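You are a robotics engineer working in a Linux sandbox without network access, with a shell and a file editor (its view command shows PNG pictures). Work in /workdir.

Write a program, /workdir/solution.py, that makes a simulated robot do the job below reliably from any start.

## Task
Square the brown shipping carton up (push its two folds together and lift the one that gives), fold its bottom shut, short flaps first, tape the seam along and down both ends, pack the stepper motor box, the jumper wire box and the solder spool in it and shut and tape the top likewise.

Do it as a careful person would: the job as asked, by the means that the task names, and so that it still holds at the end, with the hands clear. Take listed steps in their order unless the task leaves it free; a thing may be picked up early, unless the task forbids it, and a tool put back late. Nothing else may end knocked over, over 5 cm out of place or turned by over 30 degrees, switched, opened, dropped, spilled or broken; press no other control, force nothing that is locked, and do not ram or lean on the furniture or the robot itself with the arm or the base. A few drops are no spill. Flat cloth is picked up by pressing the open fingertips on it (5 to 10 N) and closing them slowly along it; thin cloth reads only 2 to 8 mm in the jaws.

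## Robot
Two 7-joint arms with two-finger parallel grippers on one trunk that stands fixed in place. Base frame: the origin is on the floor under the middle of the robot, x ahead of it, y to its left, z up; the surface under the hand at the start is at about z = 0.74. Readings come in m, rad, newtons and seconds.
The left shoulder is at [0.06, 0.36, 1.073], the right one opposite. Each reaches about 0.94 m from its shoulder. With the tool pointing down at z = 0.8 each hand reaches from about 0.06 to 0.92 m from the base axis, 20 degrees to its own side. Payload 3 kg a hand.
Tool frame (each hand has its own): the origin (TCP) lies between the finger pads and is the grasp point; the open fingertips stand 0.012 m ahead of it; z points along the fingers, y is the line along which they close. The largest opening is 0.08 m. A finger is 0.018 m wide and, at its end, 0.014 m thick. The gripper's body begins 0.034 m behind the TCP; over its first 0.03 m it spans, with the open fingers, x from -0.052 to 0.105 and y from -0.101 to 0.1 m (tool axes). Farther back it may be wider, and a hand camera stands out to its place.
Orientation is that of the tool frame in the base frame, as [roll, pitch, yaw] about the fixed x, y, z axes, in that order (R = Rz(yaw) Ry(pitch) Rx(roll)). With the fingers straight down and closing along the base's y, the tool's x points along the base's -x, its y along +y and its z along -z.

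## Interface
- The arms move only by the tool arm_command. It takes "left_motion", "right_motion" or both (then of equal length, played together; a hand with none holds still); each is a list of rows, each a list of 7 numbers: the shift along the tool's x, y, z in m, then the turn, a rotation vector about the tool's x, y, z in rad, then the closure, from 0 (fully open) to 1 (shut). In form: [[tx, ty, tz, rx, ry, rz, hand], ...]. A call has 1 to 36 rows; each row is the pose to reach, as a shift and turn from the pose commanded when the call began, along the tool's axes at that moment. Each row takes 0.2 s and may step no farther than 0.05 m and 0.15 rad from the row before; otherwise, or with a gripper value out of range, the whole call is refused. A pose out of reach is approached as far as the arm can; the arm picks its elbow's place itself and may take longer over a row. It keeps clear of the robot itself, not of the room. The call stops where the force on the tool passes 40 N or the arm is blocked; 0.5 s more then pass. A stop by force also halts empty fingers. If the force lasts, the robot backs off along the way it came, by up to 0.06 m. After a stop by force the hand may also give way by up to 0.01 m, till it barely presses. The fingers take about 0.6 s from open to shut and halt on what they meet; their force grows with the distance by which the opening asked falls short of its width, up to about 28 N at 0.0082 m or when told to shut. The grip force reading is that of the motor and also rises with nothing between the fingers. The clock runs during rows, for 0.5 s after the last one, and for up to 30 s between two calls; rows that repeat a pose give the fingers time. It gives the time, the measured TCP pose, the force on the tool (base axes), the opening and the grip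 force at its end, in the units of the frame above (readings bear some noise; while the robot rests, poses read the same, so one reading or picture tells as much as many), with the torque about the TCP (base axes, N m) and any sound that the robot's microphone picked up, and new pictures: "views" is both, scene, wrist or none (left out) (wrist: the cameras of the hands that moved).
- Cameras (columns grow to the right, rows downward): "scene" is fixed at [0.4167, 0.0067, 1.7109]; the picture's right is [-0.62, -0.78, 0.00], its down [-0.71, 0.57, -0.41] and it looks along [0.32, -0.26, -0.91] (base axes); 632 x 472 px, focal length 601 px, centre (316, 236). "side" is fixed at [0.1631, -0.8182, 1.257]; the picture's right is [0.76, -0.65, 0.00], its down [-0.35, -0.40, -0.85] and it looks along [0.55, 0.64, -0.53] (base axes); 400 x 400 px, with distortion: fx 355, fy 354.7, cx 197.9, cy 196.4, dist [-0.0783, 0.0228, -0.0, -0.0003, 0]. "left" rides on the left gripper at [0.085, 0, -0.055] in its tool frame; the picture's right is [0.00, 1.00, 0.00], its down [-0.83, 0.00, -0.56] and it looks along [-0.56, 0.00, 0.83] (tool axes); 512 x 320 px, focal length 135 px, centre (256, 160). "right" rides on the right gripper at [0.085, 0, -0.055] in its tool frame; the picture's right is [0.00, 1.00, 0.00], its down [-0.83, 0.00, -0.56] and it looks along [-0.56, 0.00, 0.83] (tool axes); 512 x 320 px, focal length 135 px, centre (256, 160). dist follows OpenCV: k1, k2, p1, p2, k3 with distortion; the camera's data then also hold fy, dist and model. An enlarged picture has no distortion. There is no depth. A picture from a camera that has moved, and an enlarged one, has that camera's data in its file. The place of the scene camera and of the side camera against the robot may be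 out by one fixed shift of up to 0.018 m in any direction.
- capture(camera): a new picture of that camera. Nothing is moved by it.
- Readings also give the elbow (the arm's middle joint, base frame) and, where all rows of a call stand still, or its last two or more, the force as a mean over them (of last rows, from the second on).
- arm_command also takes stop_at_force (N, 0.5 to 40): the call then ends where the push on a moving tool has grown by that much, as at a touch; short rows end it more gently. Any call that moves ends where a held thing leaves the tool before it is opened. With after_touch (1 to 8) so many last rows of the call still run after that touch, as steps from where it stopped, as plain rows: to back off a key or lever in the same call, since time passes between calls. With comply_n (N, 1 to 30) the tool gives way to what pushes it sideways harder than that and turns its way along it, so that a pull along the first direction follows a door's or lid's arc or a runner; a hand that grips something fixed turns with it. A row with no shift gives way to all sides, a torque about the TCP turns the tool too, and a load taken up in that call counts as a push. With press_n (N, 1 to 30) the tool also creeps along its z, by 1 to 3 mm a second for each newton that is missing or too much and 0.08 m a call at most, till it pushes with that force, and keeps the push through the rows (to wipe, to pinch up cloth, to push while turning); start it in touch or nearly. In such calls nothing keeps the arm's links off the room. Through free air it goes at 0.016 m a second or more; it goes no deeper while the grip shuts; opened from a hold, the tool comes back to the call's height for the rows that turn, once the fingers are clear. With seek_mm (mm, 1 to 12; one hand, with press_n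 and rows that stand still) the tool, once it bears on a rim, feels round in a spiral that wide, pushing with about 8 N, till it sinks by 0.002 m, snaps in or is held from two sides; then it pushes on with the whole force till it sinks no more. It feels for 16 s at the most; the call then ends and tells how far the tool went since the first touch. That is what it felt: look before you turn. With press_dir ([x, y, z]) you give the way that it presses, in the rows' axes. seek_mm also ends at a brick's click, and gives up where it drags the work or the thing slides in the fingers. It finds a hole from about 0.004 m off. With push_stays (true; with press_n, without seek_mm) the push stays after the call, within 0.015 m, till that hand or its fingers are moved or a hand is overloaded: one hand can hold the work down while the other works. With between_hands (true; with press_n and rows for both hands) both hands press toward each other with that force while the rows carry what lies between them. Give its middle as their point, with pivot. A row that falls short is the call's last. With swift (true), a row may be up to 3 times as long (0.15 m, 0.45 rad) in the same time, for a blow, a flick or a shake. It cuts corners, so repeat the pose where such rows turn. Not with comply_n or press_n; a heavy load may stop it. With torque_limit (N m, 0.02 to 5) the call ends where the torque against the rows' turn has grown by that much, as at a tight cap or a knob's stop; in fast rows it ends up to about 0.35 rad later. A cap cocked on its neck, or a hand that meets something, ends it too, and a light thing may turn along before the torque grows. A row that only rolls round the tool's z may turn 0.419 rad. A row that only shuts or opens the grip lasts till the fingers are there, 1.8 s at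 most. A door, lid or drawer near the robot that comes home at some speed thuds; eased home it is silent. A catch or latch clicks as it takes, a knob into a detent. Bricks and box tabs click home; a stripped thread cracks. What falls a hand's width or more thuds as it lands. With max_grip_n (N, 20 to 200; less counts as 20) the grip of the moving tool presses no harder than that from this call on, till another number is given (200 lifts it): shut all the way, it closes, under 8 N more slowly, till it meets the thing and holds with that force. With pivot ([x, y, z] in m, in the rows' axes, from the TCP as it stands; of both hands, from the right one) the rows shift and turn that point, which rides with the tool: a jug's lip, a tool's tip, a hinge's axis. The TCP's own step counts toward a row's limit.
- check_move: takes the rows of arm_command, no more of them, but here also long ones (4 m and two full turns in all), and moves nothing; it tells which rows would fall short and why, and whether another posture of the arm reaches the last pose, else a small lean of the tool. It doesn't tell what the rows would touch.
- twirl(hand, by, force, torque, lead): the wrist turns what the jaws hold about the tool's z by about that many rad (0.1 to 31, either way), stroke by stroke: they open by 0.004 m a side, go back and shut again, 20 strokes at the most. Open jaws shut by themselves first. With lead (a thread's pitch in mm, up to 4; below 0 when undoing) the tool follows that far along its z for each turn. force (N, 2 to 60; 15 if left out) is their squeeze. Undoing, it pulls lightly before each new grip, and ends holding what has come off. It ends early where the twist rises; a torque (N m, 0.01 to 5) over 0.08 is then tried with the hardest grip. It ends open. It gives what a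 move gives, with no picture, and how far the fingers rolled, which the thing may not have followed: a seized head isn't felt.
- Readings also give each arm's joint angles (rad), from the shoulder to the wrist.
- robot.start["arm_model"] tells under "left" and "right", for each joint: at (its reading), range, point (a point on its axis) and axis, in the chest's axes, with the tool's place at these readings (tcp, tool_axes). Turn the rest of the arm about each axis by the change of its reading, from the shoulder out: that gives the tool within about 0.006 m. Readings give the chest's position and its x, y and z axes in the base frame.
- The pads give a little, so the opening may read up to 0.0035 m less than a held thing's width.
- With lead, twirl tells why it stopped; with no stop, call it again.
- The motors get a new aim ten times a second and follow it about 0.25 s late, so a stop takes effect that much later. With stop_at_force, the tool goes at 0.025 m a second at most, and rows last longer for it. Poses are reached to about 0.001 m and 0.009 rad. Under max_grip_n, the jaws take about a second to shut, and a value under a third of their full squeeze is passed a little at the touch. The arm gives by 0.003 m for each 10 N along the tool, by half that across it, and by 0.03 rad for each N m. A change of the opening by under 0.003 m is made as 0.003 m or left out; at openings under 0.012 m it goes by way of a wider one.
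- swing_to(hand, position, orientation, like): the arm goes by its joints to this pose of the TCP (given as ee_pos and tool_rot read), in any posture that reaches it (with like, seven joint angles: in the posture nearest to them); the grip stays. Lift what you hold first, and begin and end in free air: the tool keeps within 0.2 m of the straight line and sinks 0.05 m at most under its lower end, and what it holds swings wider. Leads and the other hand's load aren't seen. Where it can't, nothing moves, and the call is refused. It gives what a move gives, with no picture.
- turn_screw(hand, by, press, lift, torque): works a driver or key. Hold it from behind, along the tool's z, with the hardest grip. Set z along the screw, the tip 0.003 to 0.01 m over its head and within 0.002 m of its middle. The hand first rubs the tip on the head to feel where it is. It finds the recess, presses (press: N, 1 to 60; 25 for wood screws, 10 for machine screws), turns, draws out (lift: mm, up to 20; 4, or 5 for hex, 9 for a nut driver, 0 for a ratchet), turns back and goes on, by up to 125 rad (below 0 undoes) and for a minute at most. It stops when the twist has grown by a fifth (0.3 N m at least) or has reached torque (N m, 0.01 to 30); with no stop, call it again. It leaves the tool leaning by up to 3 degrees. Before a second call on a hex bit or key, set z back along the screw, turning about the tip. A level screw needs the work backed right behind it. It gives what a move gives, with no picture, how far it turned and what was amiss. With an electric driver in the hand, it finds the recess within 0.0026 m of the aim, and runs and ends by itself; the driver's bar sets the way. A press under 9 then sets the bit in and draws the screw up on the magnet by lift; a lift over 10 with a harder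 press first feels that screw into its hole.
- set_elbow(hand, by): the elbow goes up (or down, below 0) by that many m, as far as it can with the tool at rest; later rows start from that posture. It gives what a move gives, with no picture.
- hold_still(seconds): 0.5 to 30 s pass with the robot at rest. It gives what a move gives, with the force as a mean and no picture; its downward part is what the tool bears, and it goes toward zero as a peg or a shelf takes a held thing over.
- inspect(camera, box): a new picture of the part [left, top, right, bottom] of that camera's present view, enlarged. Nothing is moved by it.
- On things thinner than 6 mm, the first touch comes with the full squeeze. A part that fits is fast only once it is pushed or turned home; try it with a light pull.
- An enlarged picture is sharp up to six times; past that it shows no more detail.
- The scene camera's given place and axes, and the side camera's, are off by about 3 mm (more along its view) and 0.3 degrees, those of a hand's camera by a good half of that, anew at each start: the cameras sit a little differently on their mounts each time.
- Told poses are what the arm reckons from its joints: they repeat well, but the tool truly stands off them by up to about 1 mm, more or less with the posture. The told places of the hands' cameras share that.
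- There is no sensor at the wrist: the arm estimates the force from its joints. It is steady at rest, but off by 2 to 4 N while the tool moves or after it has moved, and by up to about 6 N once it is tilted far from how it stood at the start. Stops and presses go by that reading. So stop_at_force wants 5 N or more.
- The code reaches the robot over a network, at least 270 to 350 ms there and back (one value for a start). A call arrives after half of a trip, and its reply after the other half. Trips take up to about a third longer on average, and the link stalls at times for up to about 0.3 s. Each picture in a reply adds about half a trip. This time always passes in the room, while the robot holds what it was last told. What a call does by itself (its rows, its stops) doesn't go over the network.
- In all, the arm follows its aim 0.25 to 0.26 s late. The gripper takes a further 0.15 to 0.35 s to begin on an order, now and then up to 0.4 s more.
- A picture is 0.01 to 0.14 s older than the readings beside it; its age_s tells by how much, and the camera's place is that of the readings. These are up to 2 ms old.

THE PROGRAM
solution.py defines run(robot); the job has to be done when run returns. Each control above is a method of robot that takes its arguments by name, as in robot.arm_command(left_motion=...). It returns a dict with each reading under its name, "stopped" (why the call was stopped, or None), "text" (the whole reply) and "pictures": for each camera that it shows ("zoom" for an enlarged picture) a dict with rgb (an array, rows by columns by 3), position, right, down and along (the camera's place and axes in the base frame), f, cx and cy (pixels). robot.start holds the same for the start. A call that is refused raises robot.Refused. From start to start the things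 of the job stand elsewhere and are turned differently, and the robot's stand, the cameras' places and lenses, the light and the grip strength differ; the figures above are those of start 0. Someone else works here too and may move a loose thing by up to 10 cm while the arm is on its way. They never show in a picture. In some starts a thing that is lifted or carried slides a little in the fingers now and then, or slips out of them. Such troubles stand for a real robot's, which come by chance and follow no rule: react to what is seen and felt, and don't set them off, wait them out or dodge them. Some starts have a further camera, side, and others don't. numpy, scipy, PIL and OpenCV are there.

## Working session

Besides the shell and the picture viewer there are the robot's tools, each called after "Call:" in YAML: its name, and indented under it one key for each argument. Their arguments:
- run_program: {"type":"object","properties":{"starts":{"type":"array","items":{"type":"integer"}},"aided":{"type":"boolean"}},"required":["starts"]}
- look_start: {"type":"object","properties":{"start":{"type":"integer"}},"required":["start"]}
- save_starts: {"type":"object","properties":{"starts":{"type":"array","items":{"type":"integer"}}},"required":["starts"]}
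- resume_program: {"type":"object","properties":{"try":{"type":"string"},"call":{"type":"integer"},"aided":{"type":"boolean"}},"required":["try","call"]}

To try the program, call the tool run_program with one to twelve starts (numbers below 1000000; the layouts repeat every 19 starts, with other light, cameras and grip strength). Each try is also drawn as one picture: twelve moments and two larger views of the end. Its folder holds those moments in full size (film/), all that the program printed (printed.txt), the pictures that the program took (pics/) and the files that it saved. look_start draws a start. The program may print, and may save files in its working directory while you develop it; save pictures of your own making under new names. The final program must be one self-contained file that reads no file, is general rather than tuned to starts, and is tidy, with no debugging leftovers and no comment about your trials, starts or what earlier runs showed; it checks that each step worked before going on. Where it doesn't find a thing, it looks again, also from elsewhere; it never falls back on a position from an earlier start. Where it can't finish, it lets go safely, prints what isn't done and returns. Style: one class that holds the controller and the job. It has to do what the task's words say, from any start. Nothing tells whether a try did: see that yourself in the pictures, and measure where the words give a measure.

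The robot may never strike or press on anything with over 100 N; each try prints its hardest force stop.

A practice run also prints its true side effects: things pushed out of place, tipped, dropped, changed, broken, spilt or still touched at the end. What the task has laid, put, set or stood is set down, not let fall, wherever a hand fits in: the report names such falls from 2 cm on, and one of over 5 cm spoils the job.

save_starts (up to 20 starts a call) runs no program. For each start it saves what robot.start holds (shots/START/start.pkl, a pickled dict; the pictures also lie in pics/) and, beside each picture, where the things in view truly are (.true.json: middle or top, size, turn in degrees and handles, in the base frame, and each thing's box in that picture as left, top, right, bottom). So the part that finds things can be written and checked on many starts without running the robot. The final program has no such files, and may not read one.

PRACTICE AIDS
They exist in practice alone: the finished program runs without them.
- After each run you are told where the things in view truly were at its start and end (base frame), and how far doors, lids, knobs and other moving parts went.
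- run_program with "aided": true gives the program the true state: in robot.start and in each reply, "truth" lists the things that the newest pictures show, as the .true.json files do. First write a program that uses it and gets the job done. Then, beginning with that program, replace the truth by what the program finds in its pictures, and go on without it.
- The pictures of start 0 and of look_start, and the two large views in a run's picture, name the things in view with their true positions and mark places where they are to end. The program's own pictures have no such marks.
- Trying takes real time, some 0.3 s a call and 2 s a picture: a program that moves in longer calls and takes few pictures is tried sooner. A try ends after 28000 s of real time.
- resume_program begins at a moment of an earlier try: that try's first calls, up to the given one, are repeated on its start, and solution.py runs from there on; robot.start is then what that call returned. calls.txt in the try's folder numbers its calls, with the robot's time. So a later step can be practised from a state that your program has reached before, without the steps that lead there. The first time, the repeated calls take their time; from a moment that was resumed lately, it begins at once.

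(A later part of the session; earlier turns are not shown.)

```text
truly, at the end (base frame, m): brown shipping carton middle [0.549, 0.038, 0.792], turned 22.0 degrees; stepper motor box middle [0.593, -0.055, 0.797], turned -158.0 degrees; brown shipping carton inside top [0.577, -0.033, 0.748], turned 22.0 degrees; jumper wire box middle [0.579, -0.022, 0.758], turned -158.0 degrees; solder spool middle [0.57, 0.001, 0.788], turned -7.0 degrees; brown shipping carton front top flap middle [0.563, 0.003, 0.843], turned to 90.4 degrees (shut 90.0, open 0.0); brown shipping carton left top flap middle [0.511, -0.058, 0.836], turned to 94.4 degrees (shut 90.0, open 0.0); brown shipping carton back top flap middle [0.598, -0.066, 0.843], turned to 90.4 degrees (shut 90.0, open 0.0); brown shipping carton left wall middle [0.477, -0.074, 0.792], turned to 87.4 degrees (shut 90.0, open 0.0); brown shipping carton back wall middle [0.612, -0.102, 0.792], turned to 92.6 degrees (shut 90.0, open 0.0); brown shipping carton right top flap middle [0.65, -0.005, 0.835], turned to 96.4 degrees (shut 90.0, open 0.0); purple resistor block middle [0.662, 0.418, 0.765], turned -90.0 degrees; brown shipping carton front bottom flap middle [0.563, 0.003, 0.742], turned to 90.0 degrees (shut 90.0, open 0.0); brown shipping carton left bottom flap middle [0.512, -0.058, 0.745], turned to 89.7 degrees (shut 90.0, open 0.0); transistor block middle [0.662, 0.47, 0.766], turned -90.0 degrees; brown shipping carton right wall middle [0.684, 0.01, 0.792], turned to 87.4 degrees (shut 90.0, open 0.0)
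truly, parts that move: brown shipping carton back bottom flap turns from 90 (shut) to 0 (open) degrees: 0 at the start, -1 to 90.4 on the way, 90 at the end; brown shipping carton right bottom flap turns from 90 (shut) to 0 (open) degrees: -0 at the start, -0 to 163.3 on the way, 94.1 at the end; brown shipping carton back wall turns from 90 (shut) to 0 (open) degrees: 178 at the start, 48.8 to 178 on the way, 92.6 at the end; brown shipping carton front bottom flap turns from 90 (shut) to 0 (open) degrees: 0 at the start, -1.3 to 90.4 on the way, 90 at the end; brown shipping carton left bottom flap turns from 90 (shut) to 0 (open) degrees: 0 at the start, 0 to 152.8 on the way, 89.7 at the end; brown shipping carton left wall turns from 90 (shut) to 0 (open) degrees: 2 at the start, 2 to 131.2 on the way, 87.4 at the end; brown shipping carton back top flap turns from 90 (shut) to 0 (open) degrees: 0 at the start, -110.2 to 90.5 on the way, 90.4 at the end; brown shipping carton front top flap turns from 90 (shut) to 0 (open) degrees: 0 at the start, -109.9 to 90.4 on the way, 90.4 at the end

start 1035: the program ran to its end; ended at 799 s after 466 calls; force stops 0; side effects: none; picture: runs/125_start1035/film.png
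truly, at the start (base frame, m): brown shipping carton middle [0.544, -0.069, 0.742], turned -89.0 degrees; stepper motor box middle [0.504, 0.195, 0.764], turned 74.0 degrees; brown shipping carton inside top [0.499, -0.07, 0.818], turned -89.0 degrees; jumper wire box middle [0.735, 0.135, 0.755], turned -169.0 degrees; solder spool middle [0.588, 0.158, 0.755], turned 106.0 degrees; brown shipping carton back wall middle [0.547, -0.219, 0.751], turned to 178.0 degrees (shut 90.0, open 0.0); brown shipping carton back top flap middle [0.635, -0.218, 0.751], turned to 0.0 degrees (shut 90.0, open 0.0); brown shipping carton back bottom flap middle [0.458, -0.221, 0.751], turned to 0.0 degrees (shut 90.0, open 0.0); brown shipping carton front top flap middle [0.633, -0.068, 0.742], turned to 0.0 degrees (shut 90.0, open 0.0); brown shipping carton right bottom flap middle [0.462, -0.256, 0.744], turned to -0.0 degrees (shut 90.0, open 0.0); brown shipping carton left wall middle [0.543, -0.034, 0.748], turned to 2.0 degrees (shut 90.0, open 0.0); brown shipping carton left top flap middle [0.628, -0.033, 0.748], turned to 0.0 degrees (shut 90.0, open 0.0); brown shipping carton front bottom flap middle [0.455, -0.071, 0.742], turned to 0.0 degrees (shut 90.0, open 0.0); brown shipping carton left bottom flap middle [0.458, -0.036, 0.748], turned to 0.0 degrees (shut 90.0, open 0.0); red tape gun middle [0.589, -0.45, 0.769], turned 11.0 degrees; purple resistor block middle [0.612, 0.568, 0.765], turned -90.0 degrees
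truly, at the end (base frame, m): brown shipping carton middle [0.547, 0.03, 0.792], turned 23.0 degrees; stepper motor box middle [0.591, -0.066, 0.797], turned 113.0 degrees; brown shipping carton inside top [0.577, -0.041, 0.748], turned 23.0 degrees; jumper wire box middle [0.577, -0.033, 0.758], turned -157.0 degrees; solder spool middle [0.568, -0.01, 0.788], turned 109.0 degrees; brown shipping carton left top flap middle [0.511, -0.067, 0.836], turned to 94.3 degrees (shut 90.0, open 0.0); brown shipping carton front top flap middle [0.562, -0.005, 0.843], turned to 90.4 degrees (shut 90.0, open 0.0); red tape gun middle [0.592, -0.452, 0.769], turned 10.0 degrees; brown shipping carton back top flap middle [0.598, -0.074, 0.843], turned to 90.3 degrees (shut 90.0, open 0.0); brown shipping carton left wall middle [0.477, -0.083, 0.792], turned to 87.4 degrees (shut 90.0, open 0.0); brown shipping carton back wall middle [0.613, -0.109, 0.792], turned to 92.6 degrees (shut 90.0, open 0.0); brown shipping carton right top flap middle [0.648, -0.012, 0.837], turned to 93.3 degrees (shut 90.0, open 0.0); brown shipping carton left bottom flap middle [0.511, -0.067, 0.745], turned to 89.7 degrees (shut 90.0, open 0.0); brown shipping carton front bottom flap middle [0.562, -0.005, 0.742], turned to 90.0 degrees (shut 90.0, open 0.0); brown shipping carton right wall middle [0.683, 0.004, 0.792], turned to 87.4 degrees (shut 90.0, open 0.0)
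truly, parts that move: brown shipping carton back wall turns from 90 (shut) to 0 (open) degrees: 178 at the start, 49 to 178 on the way, 92.6 at the end; brown shipping carton back top flap turns from 90 (shut) to 0 (open) degrees: 0 at the start, -110 to 90.4 on the way, 90.3 at the end; brown shipping carton back bottom flap turns from 90 (shut) to 0 (open) degrees: 0 at the start, 0 to 90.3 on the way, 90 at the end; brown shipping carton front top flap turns from 90 (shut) to 0 (open) degrees: 0 at the start, -109.3 to 90.4 on the way, 90.4 at the end; brown shipping carton right bottom flap turns from 90 (shut) to 0 (open) degrees: -0 at the start, -0 to 163.8 on the way, 94.4 at the end; brown shipping carton left wall turns from 90 (shut) to 0 (open) degrees: 2 at the start, 2 to 131 on the way, 87.4 at the end; brown shipping carton left top flap turns from 90 (shut) to 0 (open) degrees: 0 at the start, 0 to 158.5 on the way, 94.3 at the end; brown shipping carton front bottom flap turns from 90 (shut) to 0 (open) degrees: 0 at the start, 0 to 90.4 on the way, 90 at the end

start 1036: the program ran to its end; ended at 925 s after 541 calls; force stops 0; side effects: none; picture: runs/125_start1036/film.png
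truly, at the start (base frame, m): stepper motor box middle [0.596, -0.042, 0.764], turned -154.0 degrees; brown shipping carton inside top [0.565, -0.233, 0.818], turned -91.0 degrees; jumper wire box middle [0.699, -0.01, 0.755], turned -1.0 degrees; solder spool middle [0.492, -0.072, 0.755], turned 83.0 degrees; brown shipping carton back wall middle [0.606, -0.384, 0.751], turned to 178.0 degrees (shut 90.0, open 0.0); brown shipping carton back bottom flap middle [0.517, -0.382, 0.751], turned to 0.0 degrees (shut 90.0, open 0.0); brown shipping carton back top flap middle [0.695, -0.386, 0.751], turned to 0.0 degrees (shut 90.0, open 0.0); brown shipping carton front bottom flap middle [0.52, -0.232, 0.742], turned to 0.0 degrees (shut 90.0, open 0.0); brown shipping carton left wall middle [0.61, -0.199, 0.748], turned to 2.0 degrees (shut 90.0, open 0.0); brown shipping carton left bottom flap middle [0.525, -0.197, 0.748], turned to 0.0 degrees (shut 90.0, open 0.0); red tape gun middle [0.561, -0.582, 0.769], turned 18.0 degrees; brown shipping carton front top flap middle [0.698, -0.236, 0.742], turned to 0.0 degrees (shut 90.0, open 0.0); brown shipping carton left top flap middle [0.695, -0.201, 0.748], turned to 0.0 degrees (shut 90.0, open 0.0); leaflet middle [0.893, -0.283, 0.873], turned -92.0 degrees
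truly, at the end (base frame, m): brown shipping carton middle [0.549, 0.037, 0.792], turned 20.0 degrees; stepper motor box middle [0.589, -0.053, 0.797], turned -160.0 degrees; brown shipping carton inside top [0.575, -0.035, 0.748], turned 20.0 degrees; jumper wire box middle [0.577, -0.02, 0.758], turned 20.0 degrees; solder spool middle [0.57, 0.001, 0.788], turned 108.0 degrees; brown shipping carton front top flap middle [0.562, 0.001, 0.843], turned to 90.3 degrees (shut 90.0, open 0.0); brown shipping carton left top flap middle [0.508, -0.058, 0.838], turned to 92.0 degrees (shut 90.0, open 0.0); brown shipping carton back top flap middle [0.594, -0.069, 0.843], turned to 90.5 degrees (shut 90.0, open 0.0); brown shipping carton left wall middle [0.473, -0.072, 0.792], turned to 87.5 degrees (shut 90.0, open 0.0); purple resistor block middle [0.612, 0.418, 0.765], turned -90.0 degrees; brown shipping carton back wall middle [0.607, -0.105, 0.792], turned to 92.5 degrees (shut 90.0, open 0.0); brown shipping carton right top flap middle [0.648, -0.01, 0.834], turned to 98.2 degrees (shut 90.0, open 0.0); transistor block middle [0.612, 0.47, 0.766], turned -90.0 degrees; red tape gun middle [0.56, -0.583, 0.769], turned 18.0 degrees; blue resistor block middle [0.682, 0.418, 0.765], turned -90.0 degrees; brown shipping carton front bottom flap middle [0.562, 0.001, 0.742], turned to 90.0 degrees (shut 90.0, open 0.0)
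truly, parts that move: brown shipping carton back wall turns from 90 (shut) to 0 (open) degrees: 178 at the start, 48.1 to 178 on the way, 92.5 at the end; brown shipping carton back bottom flap turns from 90 (shut) to 0 (open) degrees: 0 at the start, -0.3 to 90.5 on the way, 90 at the end; brown shipping carton back top flap turns from 90 (shut) to 0 (open) degrees: 0 at the start, -109.2 to 90.5 on the way, 90.5 at the end; brown shipping carton front bottom flap turns from 90 (shut) to 0 (open) degrees: 0 at the start, -0.5 to 90.4 on the way, 90 at the end; brown shipping carton left wall turns from 90 (shut) to 0 (open) degrees: 2 at the start, 2 to 131.9 on the way, 87.5 at the end; brown shipping carton left bottom flap turns from 90 (shut) to 0 (open) degrees: 0 at the start, 0 to 154.1 on the way, 89.7 at the end; brown shipping carton front top flap turns from 90 (shut) to 0 (open) degrees: 0 at the start, -110.2 to 90.4 on the way, 90.3 at the end; brown shipping carton left top flap turns from 90 (shut) to 0 (open) degrees: 0 at the start, 0 to 154.5 on the way, 92 at the end
Starting over, since a move was cut short (stopped in row 28 (right hand): the held thing left the tool; the commanded pose is now the measured one).
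Starting over, since a move was cut short (stopped in row 4 (right hand): the held thing left the tool; the commanded pose is now the measured one).

start 1037: the program ran to its end; ended at 893 s after 537 calls; force stops 1, the hardest at 40 N; side effects: none; picture: runs/125_start1037/film.png
truly, at the start (base frame, m): stepper motor box middle [0.608, 0.18, 0.764], turned -20.0 degrees; brown shipping carton inside top [0.755, -0.093, 0.818], turned -169.0 degrees; jumper wire box middle [0.584, 0.08, 0.755], turned -69.0 degrees; solder spool middle [0.774, 0.15, 0.755], turned -118.0 degrees; brown shipping carton back top flap middle [0.632, -0.252, 0.751], turned to 0.0 degrees (shut 90.0, open 0.0); brown shipping carton back wall middle [0.616, -0.164, 0.751], turned to 178.0 degrees (shut 90.0, open 0.0); brown shipping carton right wall middle [0.581, -0.171, 0.744], turned to 2.0 degrees (shut 90.0, open 0.0); red tape gun middle [0.706, -0.508, 0.769], turned 8.0 degrees; purple resistor block middle [0.712, 0.518, 0.765], turned -90.0 degrees; brown shipping carton front top flap middle [0.78, -0.224, 0.742], turned to 0.0 degrees (shut 90.0, open 0.0); brown shipping carton right bottom flap middle [0.566, -0.087, 0.744], turned to -0.0 degrees (shut 90.0, open 0.0); brown shipping carton back bottom flap middle [0.6, -0.077, 0.751], turned to 0.0 degrees (shut 90.0, open 0.0); brown shipping carton left top flap middle [0.814, -0.214, 0.748], turned to 0.0 degrees (shut 90.0, open 0.0); blue resistor block middle [0.782, 0.518, 0.765], turned -90.0 degrees; transistor block middle [0.712, 0.57, 0.766], turned -90.0 degrees; brown shipping carton left wall middle [0.798, -0.13, 0.748], turned to 2.0 degrees (shut 90.0, open 0.0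)
truly, at the end (base frame, m): brown shipping carton middle [0.547, 0.031, 0.792], turned 21.0 degrees; stepper motor box middle [0.59, -0.064, 0.797], turned 22.0 degrees; brown shipping carton inside top [0.575, -0.041, 0.748], turned 21.0 degrees; jumper wire box middle [0.577, -0.032, 0.758], turned 22.0 degrees; solder spool middle [0.567, -0.006, 0.788], turned 27.0 degrees; brown shipping carton left top flap middle [0.509, -0.065, 0.837], turned to 93.4 degrees (shut 90.0, open 0.0); brown shipping carton front top flap middle [0.561, -0.005, 0.843], turned to 90.4 degrees (shut 90.0, open 0.0); brown shipping carton back top flap middle [0.595, -0.074, 0.843], turned to 90.4 degrees (shut 90.0, open 0.0); brown shipping carton left wall middle [0.474, -0.081, 0.792], turned to 87.5 degrees (shut 90.0, open 0.0); brown shipping carton back wall middle [0.609, -0.11, 0.792], turned to 92.5 degrees (shut 90.0, open 0.0); brown shipping carton right top flap middle [0.648, -0.014, 0.835], turned to 96.2 degrees (shut 90.0, open 0.0); brown shipping carton left bottom flap middle [0.509, -0.065, 0.745], turned to 89.7 degrees (shut 90.0, open 0.0); brown shipping carton front bottom flap middle [0.561, -0.005, 0.742], turned to 90.0 degrees (shut 90.0, open 0.0); brown shipping carton right wall middle [0.683, 0.001, 0.792], turned to 87.5 degrees (shut 90.0, open 0.0); brown shipping carton back bottom flap middle [0.595, -0.074, 0.742], turned to 90.0 degrees (shut 90.0, open 0.0)
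truly, parts that move: brown shipping carton back top flap turns from 90 (shut) to 0 (open) degrees: 0 at the start, -109.5 to 90.5 on the way, 90.4 at the end; brown shipping carton back wall turns from 90 (shut) to 0 (open) degrees: 178 at the start, 49.3 to 178 on the way, 92.5 at the end; brown shipping carton right wall turns from 90 (shut) to 0 (open) degrees: 2 at the start, 2 to 130.7 on the way, 87.5 at the end; brown shipping carton front top flap turns from 90 (shut) to 0 (open) degrees: 0 at the start, -110.4 to 90.4 on the way, 90.4 at the end; brown shipping carton right bottom flap turns from 90 (shut) to 0 (open) degrees: -0 at the start, -0.1 to 168.1 on the way, 93.8 at the end; brown shipping carton back bottom flap turns from 90 (shut) to 0 (open) degrees: 0 at the start, 0 to 90.4 on the way, 90 at the end; brown shipping carton left top flap turns from 90 (shut) to 0 (open) degrees: 0 at the start, 0 to 156.9 on the way, 93.4 at the end; brown shipping carton left wall turns from 90 (shut) to 0 (open) degrees: 2 at the start, 2 to 130.7 on the way, 87.5 at the end
Starting over, since a move was cut short (stopped in row 2 (right hand): the force on the tool passed its limit at 40 N (the readings are from after the stop); the commanded pose is now the measured one).
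Starting over, since a move was cut short (stopped in row 10 (right hand): the held thing left the tool; the commanded pose is now the measured one).

start 1038: the program ran to its end; ended at 1178 s after 636 calls; force stops 0; side effects: none; picture: runs/125_start1038/film.png
truly, at the start (base frame, m): stepper motor box middle [0.558, -0.126, 0.764], turned -50.0 degrees; brown shipping carton inside top [0.625, -0.247, 0.818], turned -155.0 degrees; jumper wire box middle [0.604, 0.088, 0.755], turned -10.0 degrees; solder spool middle [0.702, -0.045, 0.755], turned 175.0 degrees; brown shipping carton back wall middle [0.507, -0.35, 0.751], turned to 178.0 degrees (shut 90.0, open 0.0); brown shipping carton back top flap middle [0.544, -0.431, 0.751], turned to 0.0 degrees (shut 90.0, open 0.0); brown shipping carton back bottom flap middle [0.47, -0.27, 0.751], turned to 0.0 degrees (shut 90.0, open 0.0); brown shipping carton front top flap middle [0.681, -0.368, 0.742], turned to 0.0 degrees (shut 90.0, open 0.0); brown shipping carton right bottom flap middle [0.44, -0.288, 0.744], turned to -0.0 degrees (shut 90.0, open 0.0); brown shipping carton left wall middle [0.676, -0.273, 0.748], turned to 2.0 degrees (shut 90.0, open 0.0); brown shipping carton left top flap middle [0.711, -0.35, 0.748], turned to 0.0 degrees (shut 90.0, open 0.0); brown shipping carton front bottom flap middle [0.607, -0.207, 0.742], turned to 0.0 degrees (shut 90.0, open 0.0); brown shipping carton left bottom flap middle [0.64, -0.196, 0.748], turned to 0.0 degrees (shut 90.0, open 0.0); red tape gun middle [0.611, -0.648, 0.769], turned -11.0 degrees; purple resistor block middle [0.662, 0.368, 0.765], turned -90.0 degrees; blue resistor block middle [0.732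, 0.368, 0.765], turned -90.0 degrees
truly, at the end (base frame, m): stepper motor box middle [0.773, 0.1, 0.764], turned -15.0 degrees; brown shipping carton inside top [0.625, -0.247, 0.818], turned -155.0 degrees; jumper wire box middle [0.736, 0.2, 0.755], turned -90.0 degrees; solder spool middle [0.698, 0.034, 0.755], turned 176.0 degrees; brown shipping carton back wall middle [0.507, -0.35, 0.751], turned to 178.0 degrees (shut 90.0, open 0.0); brown shipping carton back bottom flap middle [0.47, -0.27, 0.751], turned to 0.0 degrees (shut 90.0, open 0.0); brown shipping carton right bottom flap middle [0.44, -0.288, 0.744], turned to -0.0 degrees (shut 90.0, open 0.0); brown shipping carton back top flap middle [0.544, -0.431, 0.751], turned to 0.0 degrees (shut 90.0, open 0.0); brown shipping carton front bottom flap middle [0.607, -0.207, 0.742], turned to 0.0 degrees (shut 90.0, open 0.0); purple resistor block middle [0.662, 0.368, 0.765], turned -90.0 degrees; brown shipping carton left wall middle [0.676, -0.273, 0.748], turned to 2.0 degrees (shut 90.0, open 0.0); brown shipping carton left bottom flap middle [0.64, -0.196, 0.748], turned to 0.0 degrees (shut 90.0, open 0.0); brown shipping carton front top flap middle [0.681, -0.368, 0.742], turned to 0.0 degrees (shut 90.0, open 0.0); transistor block middle [0.662, 0.42, 0.766], turned -90.0 degrees; brown shipping carton left top flap middle [0.711, -0.35, 0.748], turned to 0.0 degrees (shut 90.0, open 0.0); blue resistor block middle [0.732, 0.368, 0.765], turned -90.0 degrees
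truly, parts that move: brown shipping carton back wall turns from 90 (shut) to 0 (open) degrees: 178 at the start, 178 to 178 on the way, 178 at the end; brown shipping carton back top flap turns from 90 (shut) to 0 (open) degrees: 0 at the start, 0 to 0 on the way, 0 at the end; brown shipping carton back bottom flap turns from 90 (shut) to 0 (open) degrees: 0 at the start, 0 to 0 on the way, 0 at the end; brown shipping carton front top flap turns from 90 (shut) to 0 (open) degrees: 0 at the start, 0 to 0 on the way, 0 at the end; brown shipping carton right bottom flap turns from 90 (shut) to 0 (open) degrees: -0 at the start, -0 to -0 on the way, -0 at the end; brown shipping carton left wall turns from 90 (shut) to 0 (open) degrees: 2 at the start, 2 to 2 on the way, 2 at the end; brown shipping carton left top flap turns from 90 (shut) to 0 (open) degrees: 0 at the start, 0 to 0 on the way, 0 at the end; brown shipping carton front bottom flap turns from 90 (shut) to 0 (open) degrees: 0 at the start, 0 to 0 on the way, 0 at the end
Starting over, since a move was cut short (stopped in row 4 (left hand): the held thing left the tool; the commanded pose is now the measured one).
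Stopped, since it failed again and again. Not done: square the carton up; turn it bottom up; line it up; fold the bottom's short flaps; fold the bottom's long flaps; tape the bottom; turn it upright; open the top's long flaps; pack the jumper wire box; pack the solder spool; pack the stepper motor box; fold the top's short flaps; fold the top's long flaps; tape the top

start 1039: the program ran to its end; ended at 689 s after 395 calls; force stops 0; side effects: none; picture: runs/125_start1039/film.png
truly, at the start (base frame, m): stepper motor box middle [0.535, 0.171, 0.764], turned -141.0 degrees; brown shipping carton inside top [0.508, -0.042, 0.818], turned -147.0 degrees; jumper wire box middle [0.862, 0.075, 0.755], turned 3.0 degrees; solder spool middle [0.669, 0.208, 0.755], turned 8.0 degrees; purple resistor block middle [0.662, 0.468, 0.765], turned -90.0 degrees; brown shipping carton left top flap middle [0.607, -0.132, 0.748], turned to 0.0 degrees (shut 90.0, open 0.0); brown shipping carton front top flap middle [0.58, -0.154, 0.742], turned to 0.0 degrees (shut 90.0, open 0.0); brown shipping carton back top flap middle [0.453, -0.235, 0.751], turned to 0.0 degrees (shut 90.0, open 0.0); brown shipping carton left wall middle [0.561, -0.061, 0.748], turned to 2.0 degrees (shut 90.0, open 0.0); transistor block middle [0.662, 0.52, 0.766], turned -90.0 degrees; blue resistor block middle [0.732, 0.468, 0.765], turned -90.0 degrees; brown shipping carton left bottom flap middle [0.516, 0.011, 0.748], turned to 0.0 degrees (shut 90.0, open 0.0); brown shipping carton back wall middle [0.405, -0.16, 0.751], turned to 178.0 degrees (shut 90.0, open 0.0); brown shipping carton front bottom flap middle [0.484, -0.005, 0.742], turned to 0.0 degrees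 (shut 90.0, open 0.0); block holder middle [0.697, 0.52, 0.748], turned -90.0 degrees; capacitor block middle [0.732, 0.52, 0.766], turned -90.0 degrees
truly, at the end (base frame, m): brown shipping carton middle [0.552, 0.035, 0.792], turned 20.0 degrees; stepper motor box middle [0.741, 0.071, 0.764], turned 135.0 degrees; brown shipping carton inside top [0.578, -0.038, 0.748], turned 20.0 degrees; jumper wire box middle [0.581, -0.027, 0.759], turned 20.0 degrees; solder spool middle [1.033, 0.105, 0.767], turned -126.0 degrees; brown shipping carton front top flap middle [0.541, 0.065, 0.864], turned to -56.4 degrees (shut 90.0, open 0.0); brown shipping carton left top flap middle [0.476, -0.075, 0.877], turned to 0.0 degrees (shut 90.0, open 0.0); brown shipping carton back top flap middle [0.621, -0.137, 0.865], turned to -55.7 degrees (shut 90.0, open 0.0); brown shipping carton left wall middle [0.476, -0.075, 0.792], turned to 87.5 degrees (shut 90.0, open 0.0); brown shipping carton back wall middle [0.61, -0.108, 0.792], turned to 92.5 degrees (shut 90.0, open 0.0); brown shipping carton right top flap middle [0.686, 0.002, 0.877], turned to -0.1 degrees (shut 90.0, open 0.0); brown shipping carton left bottom flap middle [0.511, -0.06, 0.747], turned to 91.9 degrees (shut 90.0, open 0.0); purple resistor block middle [0.662, 0.468, 0.765], turned -90.0 degrees; brown shipping carton front bottom flap middle [0.565, -0.001, 0.742], turned to 90.4 degrees (shut 90.0, open 0.0); brown shipping carton right wall middle [0.686, 0.001, 0.792], turned to 87.5 degrees (shut 90.0, open 0.0)
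truly, parts that move: brown shipping carton left top flap turns from 90 (shut) to 0 (open) degrees: 0 at the start, 0 to 0 on the way, 0 at the end; brown shipping carton front top flap turns from 90 (shut) to 0 (open) degrees: 0 at the start, -110.4 to 2.2 on the way, -56.4 at the end; brown shipping carton back top flap turns from 90 (shut) to 0 (open) degrees: 0 at the start, -109.7 to 1.8 on the way, -55.7 at the end; brown shipping carton left wall turns from 90 (shut) to 0 (open) degrees: 2 at the start, 2 to 130.8 on the way, 87.5 at the end; brown shipping carton left bottom flap turns from 90 (shut) to 0 (open) degrees: 0 at the start, -0.1 to 156.7 on the way, 91.9 at the end; brown shipping carton back wall turns from 90 (shut) to 0 (open) degrees: 178 at the start, 49.2 to 178 on the way, 92.5 at the end; brown shipping carton front bottom flap turns from 90 (shut) to 0 (open) degrees: 0 at the start, 0 to 90.5 on the way, 90.4 at the end; brown shipping carton back bottom flap turns from 90 (shut) to 0 (open) degrees: 0 at the start, 0 to 90.4 on the way, 90.3 at the end
Starting over, since a move was cut short (stopped in row 4 (left hand): the held thing left the tool; the commanded pose is now the measured one).
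Starting over, since a move was cut short (stopped in row 9 (left hand): the held thing left the tool; the commanded pose is now the measured one).
Stopped, since the solder spool is not to be seen. Not done: pack the solder spool; pack the stepper motor box; fold the top's short flaps; fold the top's long flaps; tape the top

start 1040: the program ran to its end; ended at 921 s after 521 calls; force stops 0; side effects: none; picture: runs/125_start1040/film.png
truly, at the start (base frame, m): stepper motor box middle [0.578, -0.057, 0.764], turned 132.0 degrees; brown shipping carton inside top [0.549, -0.263, 0.818], turned -138.0 degrees; jumper wire box middle [0.704, 0.034, 0.755], turned -46.0 degrees; solder spool middle [0.488, -0.085, 0.755], turned -142.0 degrees; brown shipping carton back wall middle [0.467, -0.396, 0.751], turned to 178.0 degrees (shut 90.0, open 0.0); brown shipping carton back bottom flap middle [0.408, -0.329, 0.751], turned to 0.0 degrees (shut 90.0, open 0.0); brown shipping carton right bottom flap middle [0.384, -0.355, 0.744], turned to -0.0 degrees (shut 90.0, open 0.0); brown shipping carton back top flap middle [0.526, -0.462, 0.751], turned to 0.0 degrees (shut 90.0, open 0.0); brown shipping carton front bottom flap middle [0.52, -0.23, 0.742], turned to 0.0 degrees (shut 90.0, open 0.0); brown shipping carton left wall middle [0.605, -0.273, 0.748], turned to 2.0 degrees (shut 90.0, open 0.0); brown shipping carton left bottom flap middle [0.549, -0.209, 0.748], turned to 0.0 degrees (shut 90.0, open 0.0); brown shipping carton front top flap middle [0.638, -0.363, 0.742], turned to 0.0 degrees (shut 90.0, open 0.0); brown shipping carton left top flap middle [0.662, -0.336, 0.748], turned to 0.0 degrees (shut 90.0,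 open 0.0); red tape gun middle [0.64, -0.638, 0.769], turned 27.0 degrees
truly, at the end (base frame, m): brown shipping carton middle [0.549, 0.031, 0.792], turned 22.0 degrees; stepper motor box middle [0.594, -0.063, 0.797], turned 112.0 degrees; brown shipping carton inside top [0.578, -0.04, 0.748], turned 22.0 degrees; jumper wire box middle [0.58, -0.029, 0.758], turned 22.0 degrees; solder spool middle [0.572, -0.007, 0.788], turned -111.0 degrees; brown shipping carton left top flap middle [0.512, -0.065, 0.837], turned to 93.0 degrees (shut 90.0, open 0.0); brown shipping carton front top flap middle [0.563, -0.004, 0.843], turned to 90.4 degrees (shut 90.0, open 0.0); purple resistor block middle [0.612, 0.368, 0.765], turned -90.0 degrees; brown shipping carton back top flap middle [0.598, -0.074, 0.843], turned to 90.4 degrees (shut 90.0, open 0.0); brown shipping carton left wall middle [0.477, -0.081, 0.792], turned to 87.5 degrees (shut 90.0, open 0.0); transistor block middle [0.612, 0.42, 0.766], turned -90.0 degrees; brown shipping carton back wall middle [0.612, -0.109, 0.792], turned to 92.5 degrees (shut 90.0, open 0.0); blue resistor block middle [0.682, 0.368, 0.765], turned -90.0 degrees; brown shipping carton right top flap middle [0.65, -0.013, 0.834], turned to 97.1 degrees (shut 90.0, open 0.0); block holder middle [0.647, 0.42, 0.748], turned -90.0 degrees; capacitor block middle [0.682, 0.42, 0.766], turned -90.0 degrees
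truly, parts that move: brown shipping carton back wall turns from 90 (shut) to 0 (open) degrees: 178 at the start, 48.3 to 178 on the way, 92.5 at the end; brown shipping carton back bottom flap turns from 90 (shut) to 0 (open) degrees: 0 at the start, 0 to 90.4 on the way, 90 at the end; brown shipping carton right bottom flap turns from 90 (shut) to 0 (open) degrees: -0 at the start, -0.1 to 160.6 on the way, 92.7 at the end; brown shipping carton back top flap turns from 90 (shut) to 0 (open) degrees: 0 at the start, -110 to 90.5 on the way, 90.4 at the end; brown shipping carton front bottom flap turns from 90 (shut) to 0 (open) degrees: 0 at the start, 0 to 90.4 on the way, 90 at the end; brown shipping carton left wall turns from 90 (shut) to 0 (open) degrees: 2 at the start, 2 to 131.7 on the way, 87.5 at the end; brown shipping carton left bottom flap turns from 90 (shut) to 0 (open) degrees: 0 at the start, 0 to 155.8 on the way, 89.9 at the end; brown shipping carton front top flap turns from 90 (shut) to 0 (open) degrees: 0 at the start, -110.2 to 90.4 on the way, 90.4 at the end
Starting over, since a move was cut short (stopped in row 14 (right hand): the held thing left the tool; the commanded pose is now the measured one).
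Starting over, since a move was cut short (stopped in row 5 (right hand): the held thing left the tool; the commanded pose is now the measured one).

start 1041: the program ran to its end; ended at 803 s after 468 calls; force stops 0; side effects: none; picture: runs/125_start1041/film.png
truly, at the start (base frame, m): brown shipping carton middle [0.542, -0.204, 0.742], turned -74.0 degrees; stepper motor box middle [0.635, 0.158, 0.764], turned -79.0 degrees; brown shipping carton inside top [0.499, -0.216, 0.818], turned -74.0 degrees; jumper wire box middle [0.645, 0.017, 0.755], turned -30.0 degrees; solder spool middle [0.536, 0.077, 0.755], turned 81.0 degrees; brown shipping carton back wall middle [0.583, -0.348, 0.751], turned to 178.0 degrees (shut 90.0, open 0.0); brown shipping carton back bottom flap middle [0.497, -0.372, 0.751], turned to 0.0 degrees (shut 90.0, open 0.0); brown shipping carton front bottom flap middle [0.457, -0.227, 0.742], turned to 0.0 degrees (shut 90.0, open 0.0); brown shipping carton left bottom flap middle [0.451, -0.193, 0.748], turned to 0.0 degrees (shut 90.0, open 0.0); brown shipping carton left wall middle [0.533, -0.17, 0.748], turned to 2.0 degrees (shut 90.0, open 0.0); brown shipping carton back top flap middle [0.668, -0.324, 0.751], turned to 0.0 degrees (shut 90.0, open 0.0); brown shipping carton front top flap middle [0.628, -0.18, 0.742], turned to 0.0 degrees (shut 90.0, open 0.0); brown shipping carton left top flap middle [0.614, -0.147, 0.748], turned to 0.0 degrees (shut 90.0, open 0.0); red tape gun middle [0.66, -0.563, 0.769], turned -13.0 degrees; leaflet middle [0.873, -0.122, 0.873], turned -87.0 degrees
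truly, at the end (base frame, m): brown shipping carton middle [0.551, 0.024, 0.792], turned 22.0 degrees; stepper motor box middle [0.596, -0.074, 0.797], turned -68.0 degrees; brown shipping carton inside top [0.58, -0.047, 0.748], turned 22.0 degrees; jumper wire box middle [0.582, -0.04, 0.758], turned 22.0 degrees; solder spool middle [0.573, -0.018, 0.788], turned 68.0 degrees; brown shipping carton left top flap middle [0.514, -0.072, 0.836], turned to 94.0 degrees (shut 90.0, open 0.0); brown shipping carton front top flap middle [0.565, -0.012, 0.843], turned to 90.4 degrees (shut 90.0, open 0.0); brown shipping carton back top flap middle [0.6, -0.081, 0.843], turned to 90.4 degrees (shut 90.0, open 0.0); brown shipping carton left wall middle [0.479, -0.088, 0.792], turned to 87.4 degrees (shut 90.0, open 0.0); brown shipping carton back wall middle [0.614, -0.116, 0.792], turned to 92.6 degrees (shut 90.0, open 0.0); purple resistor block middle [0.612, 0.468, 0.765], turned -90.0 degrees; brown shipping carton right top flap middle [0.652, -0.02, 0.835], turned to 96.3 degrees (shut 90.0, open 0.0); brown shipping carton left bottom flap middle [0.514, -0.072, 0.745], turned to 89.7 degrees (shut 90.0, open 0.0); transistor block middle [0.612, 0.52, 0.766], turned -90.0 degrees; brown shipping carton front bottom flap middle [0.565, -0.012, 0.742], turned to 90.0 degrees (shut 90.0, open 0.0); blue resistor block middle [0.682, 0.468, 0.765], turned -90.0 degrees
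truly, parts that move: brown shipping carton back wall turns from 90 (shut) to 0 (open) degrees: 178 at the start, 49.2 to 178 on the way, 92.6 at the end; brown shipping carton back bottom flap turns from 90 (shut) to 0 (open) degrees: 0 at the start, 0 to 90.4 on the way, 90 at the end; brown shipping carton front bottom flap turns from 90 (shut) to 0 (open) degrees: 0 at the start, 0 to 90.3 on the way, 90 at the end; brown shipping carton left bottom flap turns from 90 (shut) to 0 (open) degrees: 0 at the start, 0 to 153.1 on the way, 89.7 at the end; brown shipping carton left wall turns from 90 (shut) to 0 (open) degrees: 2 at the start, 2 to 130.8 on the way, 87.4 at the end; brown shipping carton back top flap turns from 90 (shut) to 0 (open) degrees: 0 at the start, -109.9 to 90.5 on the way, 90.4 at the end; brown shipping carton front top flap turns from 90 (shut) to 0 (open) degrees: 0 at the start, -110.3 to 90.4 on the way, 90.4 at the end; brown shipping carton left top flap turns from 90 (shut) to 0 (open) degrees: 0 at the start, 0 to 157.9 on the way, 94 at the end

start 1042: the program ran to its end; ended at 843 s after 484 calls; force stops 0; side effects: none; picture: runs/125_start1042/film.png
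truly, at the start (base frame, m): brown shipping carton middle [0.681, -0.16, 0.742], turned -80.0 degrees; stepper motor box middle [0.925, 0.18, 0.764], turned 6.0 degrees; brown shipping carton inside top [0.637, -0.168, 0.818], turned -80.0 degrees; jumper wire box middle [0.548, 0.119, 0.755], turned -176.0 degrees; solder spool middle [0.813, 0.147, 0.755], turned 143.0 degrees; brown shipping carton back bottom flap middle [0.62, -0.324, 0.751], turned to 0.0 degrees (shut 90.0, open 0.0); brown shipping carton front bottom flap middle [0.594, -0.176, 0.742], turned to 0.0 degrees (shut 90.0, open 0.0); brown shipping carton left bottom flap middle [0.591, -0.141, 0.748], turned to 0.0 degrees (shut 90.0, open 0.0); purple resistor block middle [0.712, 0.468, 0.765], turned -90.0 degrees; brown shipping carton back wall middle [0.708, -0.308, 0.751], turned to 178.0 degrees (shut 90.0, open 0.0); blue resistor block middle [0.782, 0.468, 0.765], turned -90.0 degrees; brown shipping carton left wall middle [0.675, -0.126, 0.748], turned to 2.0 degrees (shut 90.0, open 0.0); transistor block middle [0.712, 0.52, 0.766], turned -90.0 degrees; block holder middle [0.747, 0.52, 0.748], turned -90.0 degrees; capacitor block middle [0.782, 0.52, 0.766], turned -90.0 degrees; brown shipping carton back top flap middle [0.795, -0.292, 0.751], turned to 0.0 degrees (shut 90.0, open 0.0)
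truly, at the end (base frame, m): brown shipping carton middle [0.549, 0.033, 0.792], turned 21.0 degrees; stepper motor box middle [0.59, -0.061, 0.797], turned 112.0 degrees; brown shipping carton inside top [0.576, -0.039, 0.748], turned 21.0 degrees; jumper wire box middle [0.576, -0.027, 0.758], turned -159.0 degrees; solder spool middle [0.568, -0.005, 0.788], turned 104.0 degrees; brown shipping carton front top flap middle [0.562, -0.003, 0.843], turned to 90.4 degrees (shut 90.0, open 0.0); brown shipping carton left top flap middle [0.509, -0.063, 0.837], turned to 93.4 degrees (shut 90.0, open 0.0); brown shipping carton back top flap middle [0.596, -0.073, 0.843], turned to 90.4 degrees (shut 90.0, open 0.0); brown shipping carton left wall middle [0.474, -0.078, 0.792], turned to 87.5 degrees (shut 90.0, open 0.0); brown shipping carton back wall middle [0.609, -0.108, 0.792], turned to 92.5 degrees (shut 90.0, open 0.0); brown shipping carton right top flap middle [0.649, -0.013, 0.835], turned to 95.5 degrees (shut 90.0, open 0.0); brown shipping carton left bottom flap middle [0.51, -0.062, 0.745], turned to 89.7 degrees (shut 90.0, open 0.0); brown shipping carton front bottom flap middle [0.562, -0.003, 0.742], turned to 90.0 degrees (shut 90.0, open 0.0); brown shipping carton right wall middle [0.684, 0.002, 0.792], turned to 87.5 degrees (shut 90.0, open 0.0); brown shipping carton back bottom flap middle [0.596, -0.073, 0.742], turned to 90.0 degrees (shut 90.0, open 0.0)
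truly, parts that move: brown shipping carton back bottom flap turns from 90 (shut) to 0 (open) degrees: 0 at the start, 0 to 90.4 on the way, 90 at the end; brown shipping carton front bottom flap turns from 90 (shut) to 0 (open) degrees: 0 at the start, 0 to 90.4 on the way, 90 at the end; brown shipping carton left bottom flap turns from 90 (shut) to 0 (open) degrees: 0 at the start, 0 to 155.3 on the way, 89.7 at the end; brown shipping carton back wall turns from 90 (shut) to 0 (open) degrees: 178 at the start, 48.6 to 178 on the way, 92.5 at the end; brown shipping carton left wall turns from 90 (shut) to 0 (open) degrees: 2 at the start, 2 to 131.4 on the way, 87.5 at the end; brown shipping carton back top flap turns from 90 (shut) to 0 (open) degrees: 0 at the start, -109.4 to 90.5 on the way, 90.4 at the end; brown shipping carton right bottom flap turns from 90 (shut) to 0 (open) degrees: -0 at the start, -0 to 158.7 on the way, 91.3 at the end; brown shipping carton left top flap turns from 90 (shut) to 0 (open) degrees: 0 at the start, 0 to 156.8 on the way, 93.4 at the end

start 1043: the program ran to its end; ended at 794 s after 470 calls; force stops 0; side effects: none; picture: runs/125_start1043/film.png
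truly, at the start (base frame, m): stepper motor box middle [0.527, -0.049, 0.764], turned 114.0 degrees; brown shipping carton inside top [0.615, -0.199, 0.818], turned 171.0 degrees; jumper wire box middle [0.681, 0.1, 0.755], turned 141.0 degrees; solder spool middle [0.484, 0.15, 0.755], turned -101.0 degrees; brown shipping carton back top flap middle [0.445, -0.306, 0.751], turned to 0.0 degrees (shut 90.0, open 0.0); brown shipping carton back wall middle [0.459, -0.218, 0.751], turned to 178.0 degrees (shut 90.0, open 0.0); brown shipping carton front top flap middle [0.593, -0.33, 0.742], turned to 0.0 degrees (shut 90.0, open 0.0); brown shipping carton left top flap middle [0.628, -0.332, 0.748], turned to 0.0 degrees (shut 90.0, open 0.0); brown shipping carton left wall middle [0.642, -0.248, 0.748], turned to 2.0 degrees (shut 90.0, open 0.0); brown shipping carton back bottom flap middle [0.474, -0.131, 0.751], turned to 0.0 degrees (shut 90.0, open 0.0); brown shipping carton right bottom flap middle [0.438, -0.129, 0.744], turned to -0.0 degrees (shut 90.0, open 0.0); brown shipping carton front bottom flap middle [0.622, -0.155, 0.742], turned to 0.0 degrees (shut 90.0, open 0.0); brown shipping carton left bottom flap middle [0.656, -0.165, 0.748], turned to 0.0 degrees (shut 90.0, open 0.0); purple resistor block middle [0.612, 0.468, 0.765], turned -90.0 degrees; red tape gun middle [0.697, -0.571, 0.769], turned 12.0 degrees; blue resistor block middle [0.682, 0.468, 0.765], turned -90.0 degrees
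truly, at the end (base frame, m): brown shipping carton middle [0.552, 0.035, 0.792], turned 20.0 degrees; stepper motor box middle [0.592, -0.058, 0.797], turned 110.0 degrees; brown shipping carton inside top [0.579, -0.037, 0.748], turned 20.0 degrees; jumper wire box middle [0.581, -0.028, 0.758], turned -160.0 degrees; solder spool middle [0.572, -0.005, 0.788], turned -100.0 degrees; brown shipping carton front top flap middle [0.565, -0.001, 0.843], turned to 90.4 degrees (shut 90.0, open 0.0); brown shipping carton left top flap middle [0.512, -0.06, 0.837], turned to 93.0 degrees (shut 90.0, open 0.0); brown shipping carton back top flap middle [0.598, -0.071, 0.843], turned to 90.4 degrees (shut 90.0, open 0.0); brown shipping carton left wall middle [0.477, -0.075, 0.792], turned to 87.4 degrees (shut 90.0, open 0.0); brown shipping carton back wall middle [0.611, -0.107, 0.792], turned to 92.6 degrees (shut 90.0, open 0.0); brown shipping carton right top flap middle [0.652, -0.012, 0.835], turned to 96.3 degrees (shut 90.0, open 0.0); purple resistor block middle [0.612, 0.468, 0.765], turned -90.0 degrees; brown shipping carton left bottom flap middle [0.512, -0.06, 0.745], turned to 89.7 degrees (shut 90.0, open 0.0); brown shipping carton front bottom flap middle [0.565, -0.001, 0.742], turned to 90.0 degrees (shut 90.0, open 0.0); transistor block middle [0.612, 0.52, 0.766], turned -90.0 degrees; blue resistor block middle [0.682, 0.468, 0.765], turned -90.0 degrees
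truly, parts that move: brown shipping carton back top flap turns from 90 (shut) to 0 (open) degrees: 0 at the start, -109.7 to 90.5 on the way, 90.4 at the end; brown shipping carton back wall turns from 90 (shut) to 0 (open) degrees: 178 at the start, 48.6 to 178 on the way, 92.6 at the end; brown shipping carton front top flap turns from 90 (shut) to 0 (open) degrees: 0 at the start, -110.1 to 90.4 on the way, 90.4 at the end; brown shipping carton left top flap turns from 90 (shut) to 0 (open) degrees: 0 at the start, 0 to 156.3 on the way, 93 at the end; brown shipping carton left wall turns from 90 (shut) to 0 (open) degrees: 2 at the start, 2 to 131.4 on the way, 87.4 at the end; brown shipping carton back bottom flap turns from 90 (shut) to 0 (open) degrees: 0 at the start, -0.3 to 90.4 on the way, 90 at the end; brown shipping carton right bottom flap turns from 90 (shut) to 0 (open) degrees: -0 at the start, -0.1 to 163.7 on the way, 94.4 at the end; brown shipping carton front bottom flap turns from 90 (shut) to 0 (open) degrees: 0 at the start, -0.5 to 90.5 on the way, 90 at the end
```

```bash
cd /workdir; cat tmp/seq.py; python3 tmp/seq.py 230 runs/125_start1038 | cut -c1-1500; python3 tmp/seq.py 120 runs/125_start1037 | cut -c1-900
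```

```text
import itertools,sys
for s in sys.argv[2:]:
    C=[l.split() for l in open(f'runs/{s}/calls.txt')][:int(sys.argv[1])]
    k={'arm_command':'a','swing_to':'S','inspect':'i','capture':'c','hold_still':'H'}
    print(s,' '.join((f'@{g[0][0]}:' if key=='S' else '')+key+(str(len(g)) if len(g)>1 else '') for key,g in ((a,list(b)) for a,b in itertools.groupby(C,lambda c:k[c[3]]))))Traceback (most recent call last):
  File "/workdir/tmp/seq.py", line 3, in <module>
    C=[l.split() for l in open(f'runs/{s}/calls.txt')][:int(sys.argv[1])]
                          ~~~~^^^^^^^^^^^^^^^^^^^^^^^
FileNotFoundError: [Errno 2] No such file or directory: 'runs/runs/125_start1038/calls.txt'
Traceback (most recent call last):
  File "/workdir/tmp/seq.py", line 3, in <module>
    C=[l.split() for l in open(f'runs/{s}/calls.txt')][:int(sys.argv[1])]
                          ~~~~^^^^^^^^^^^^^^^^^^^^^^^
FileNotFoundError: [Errno 2] No such file or directory: 'runs/runs/125_start1037/calls.txt'
```

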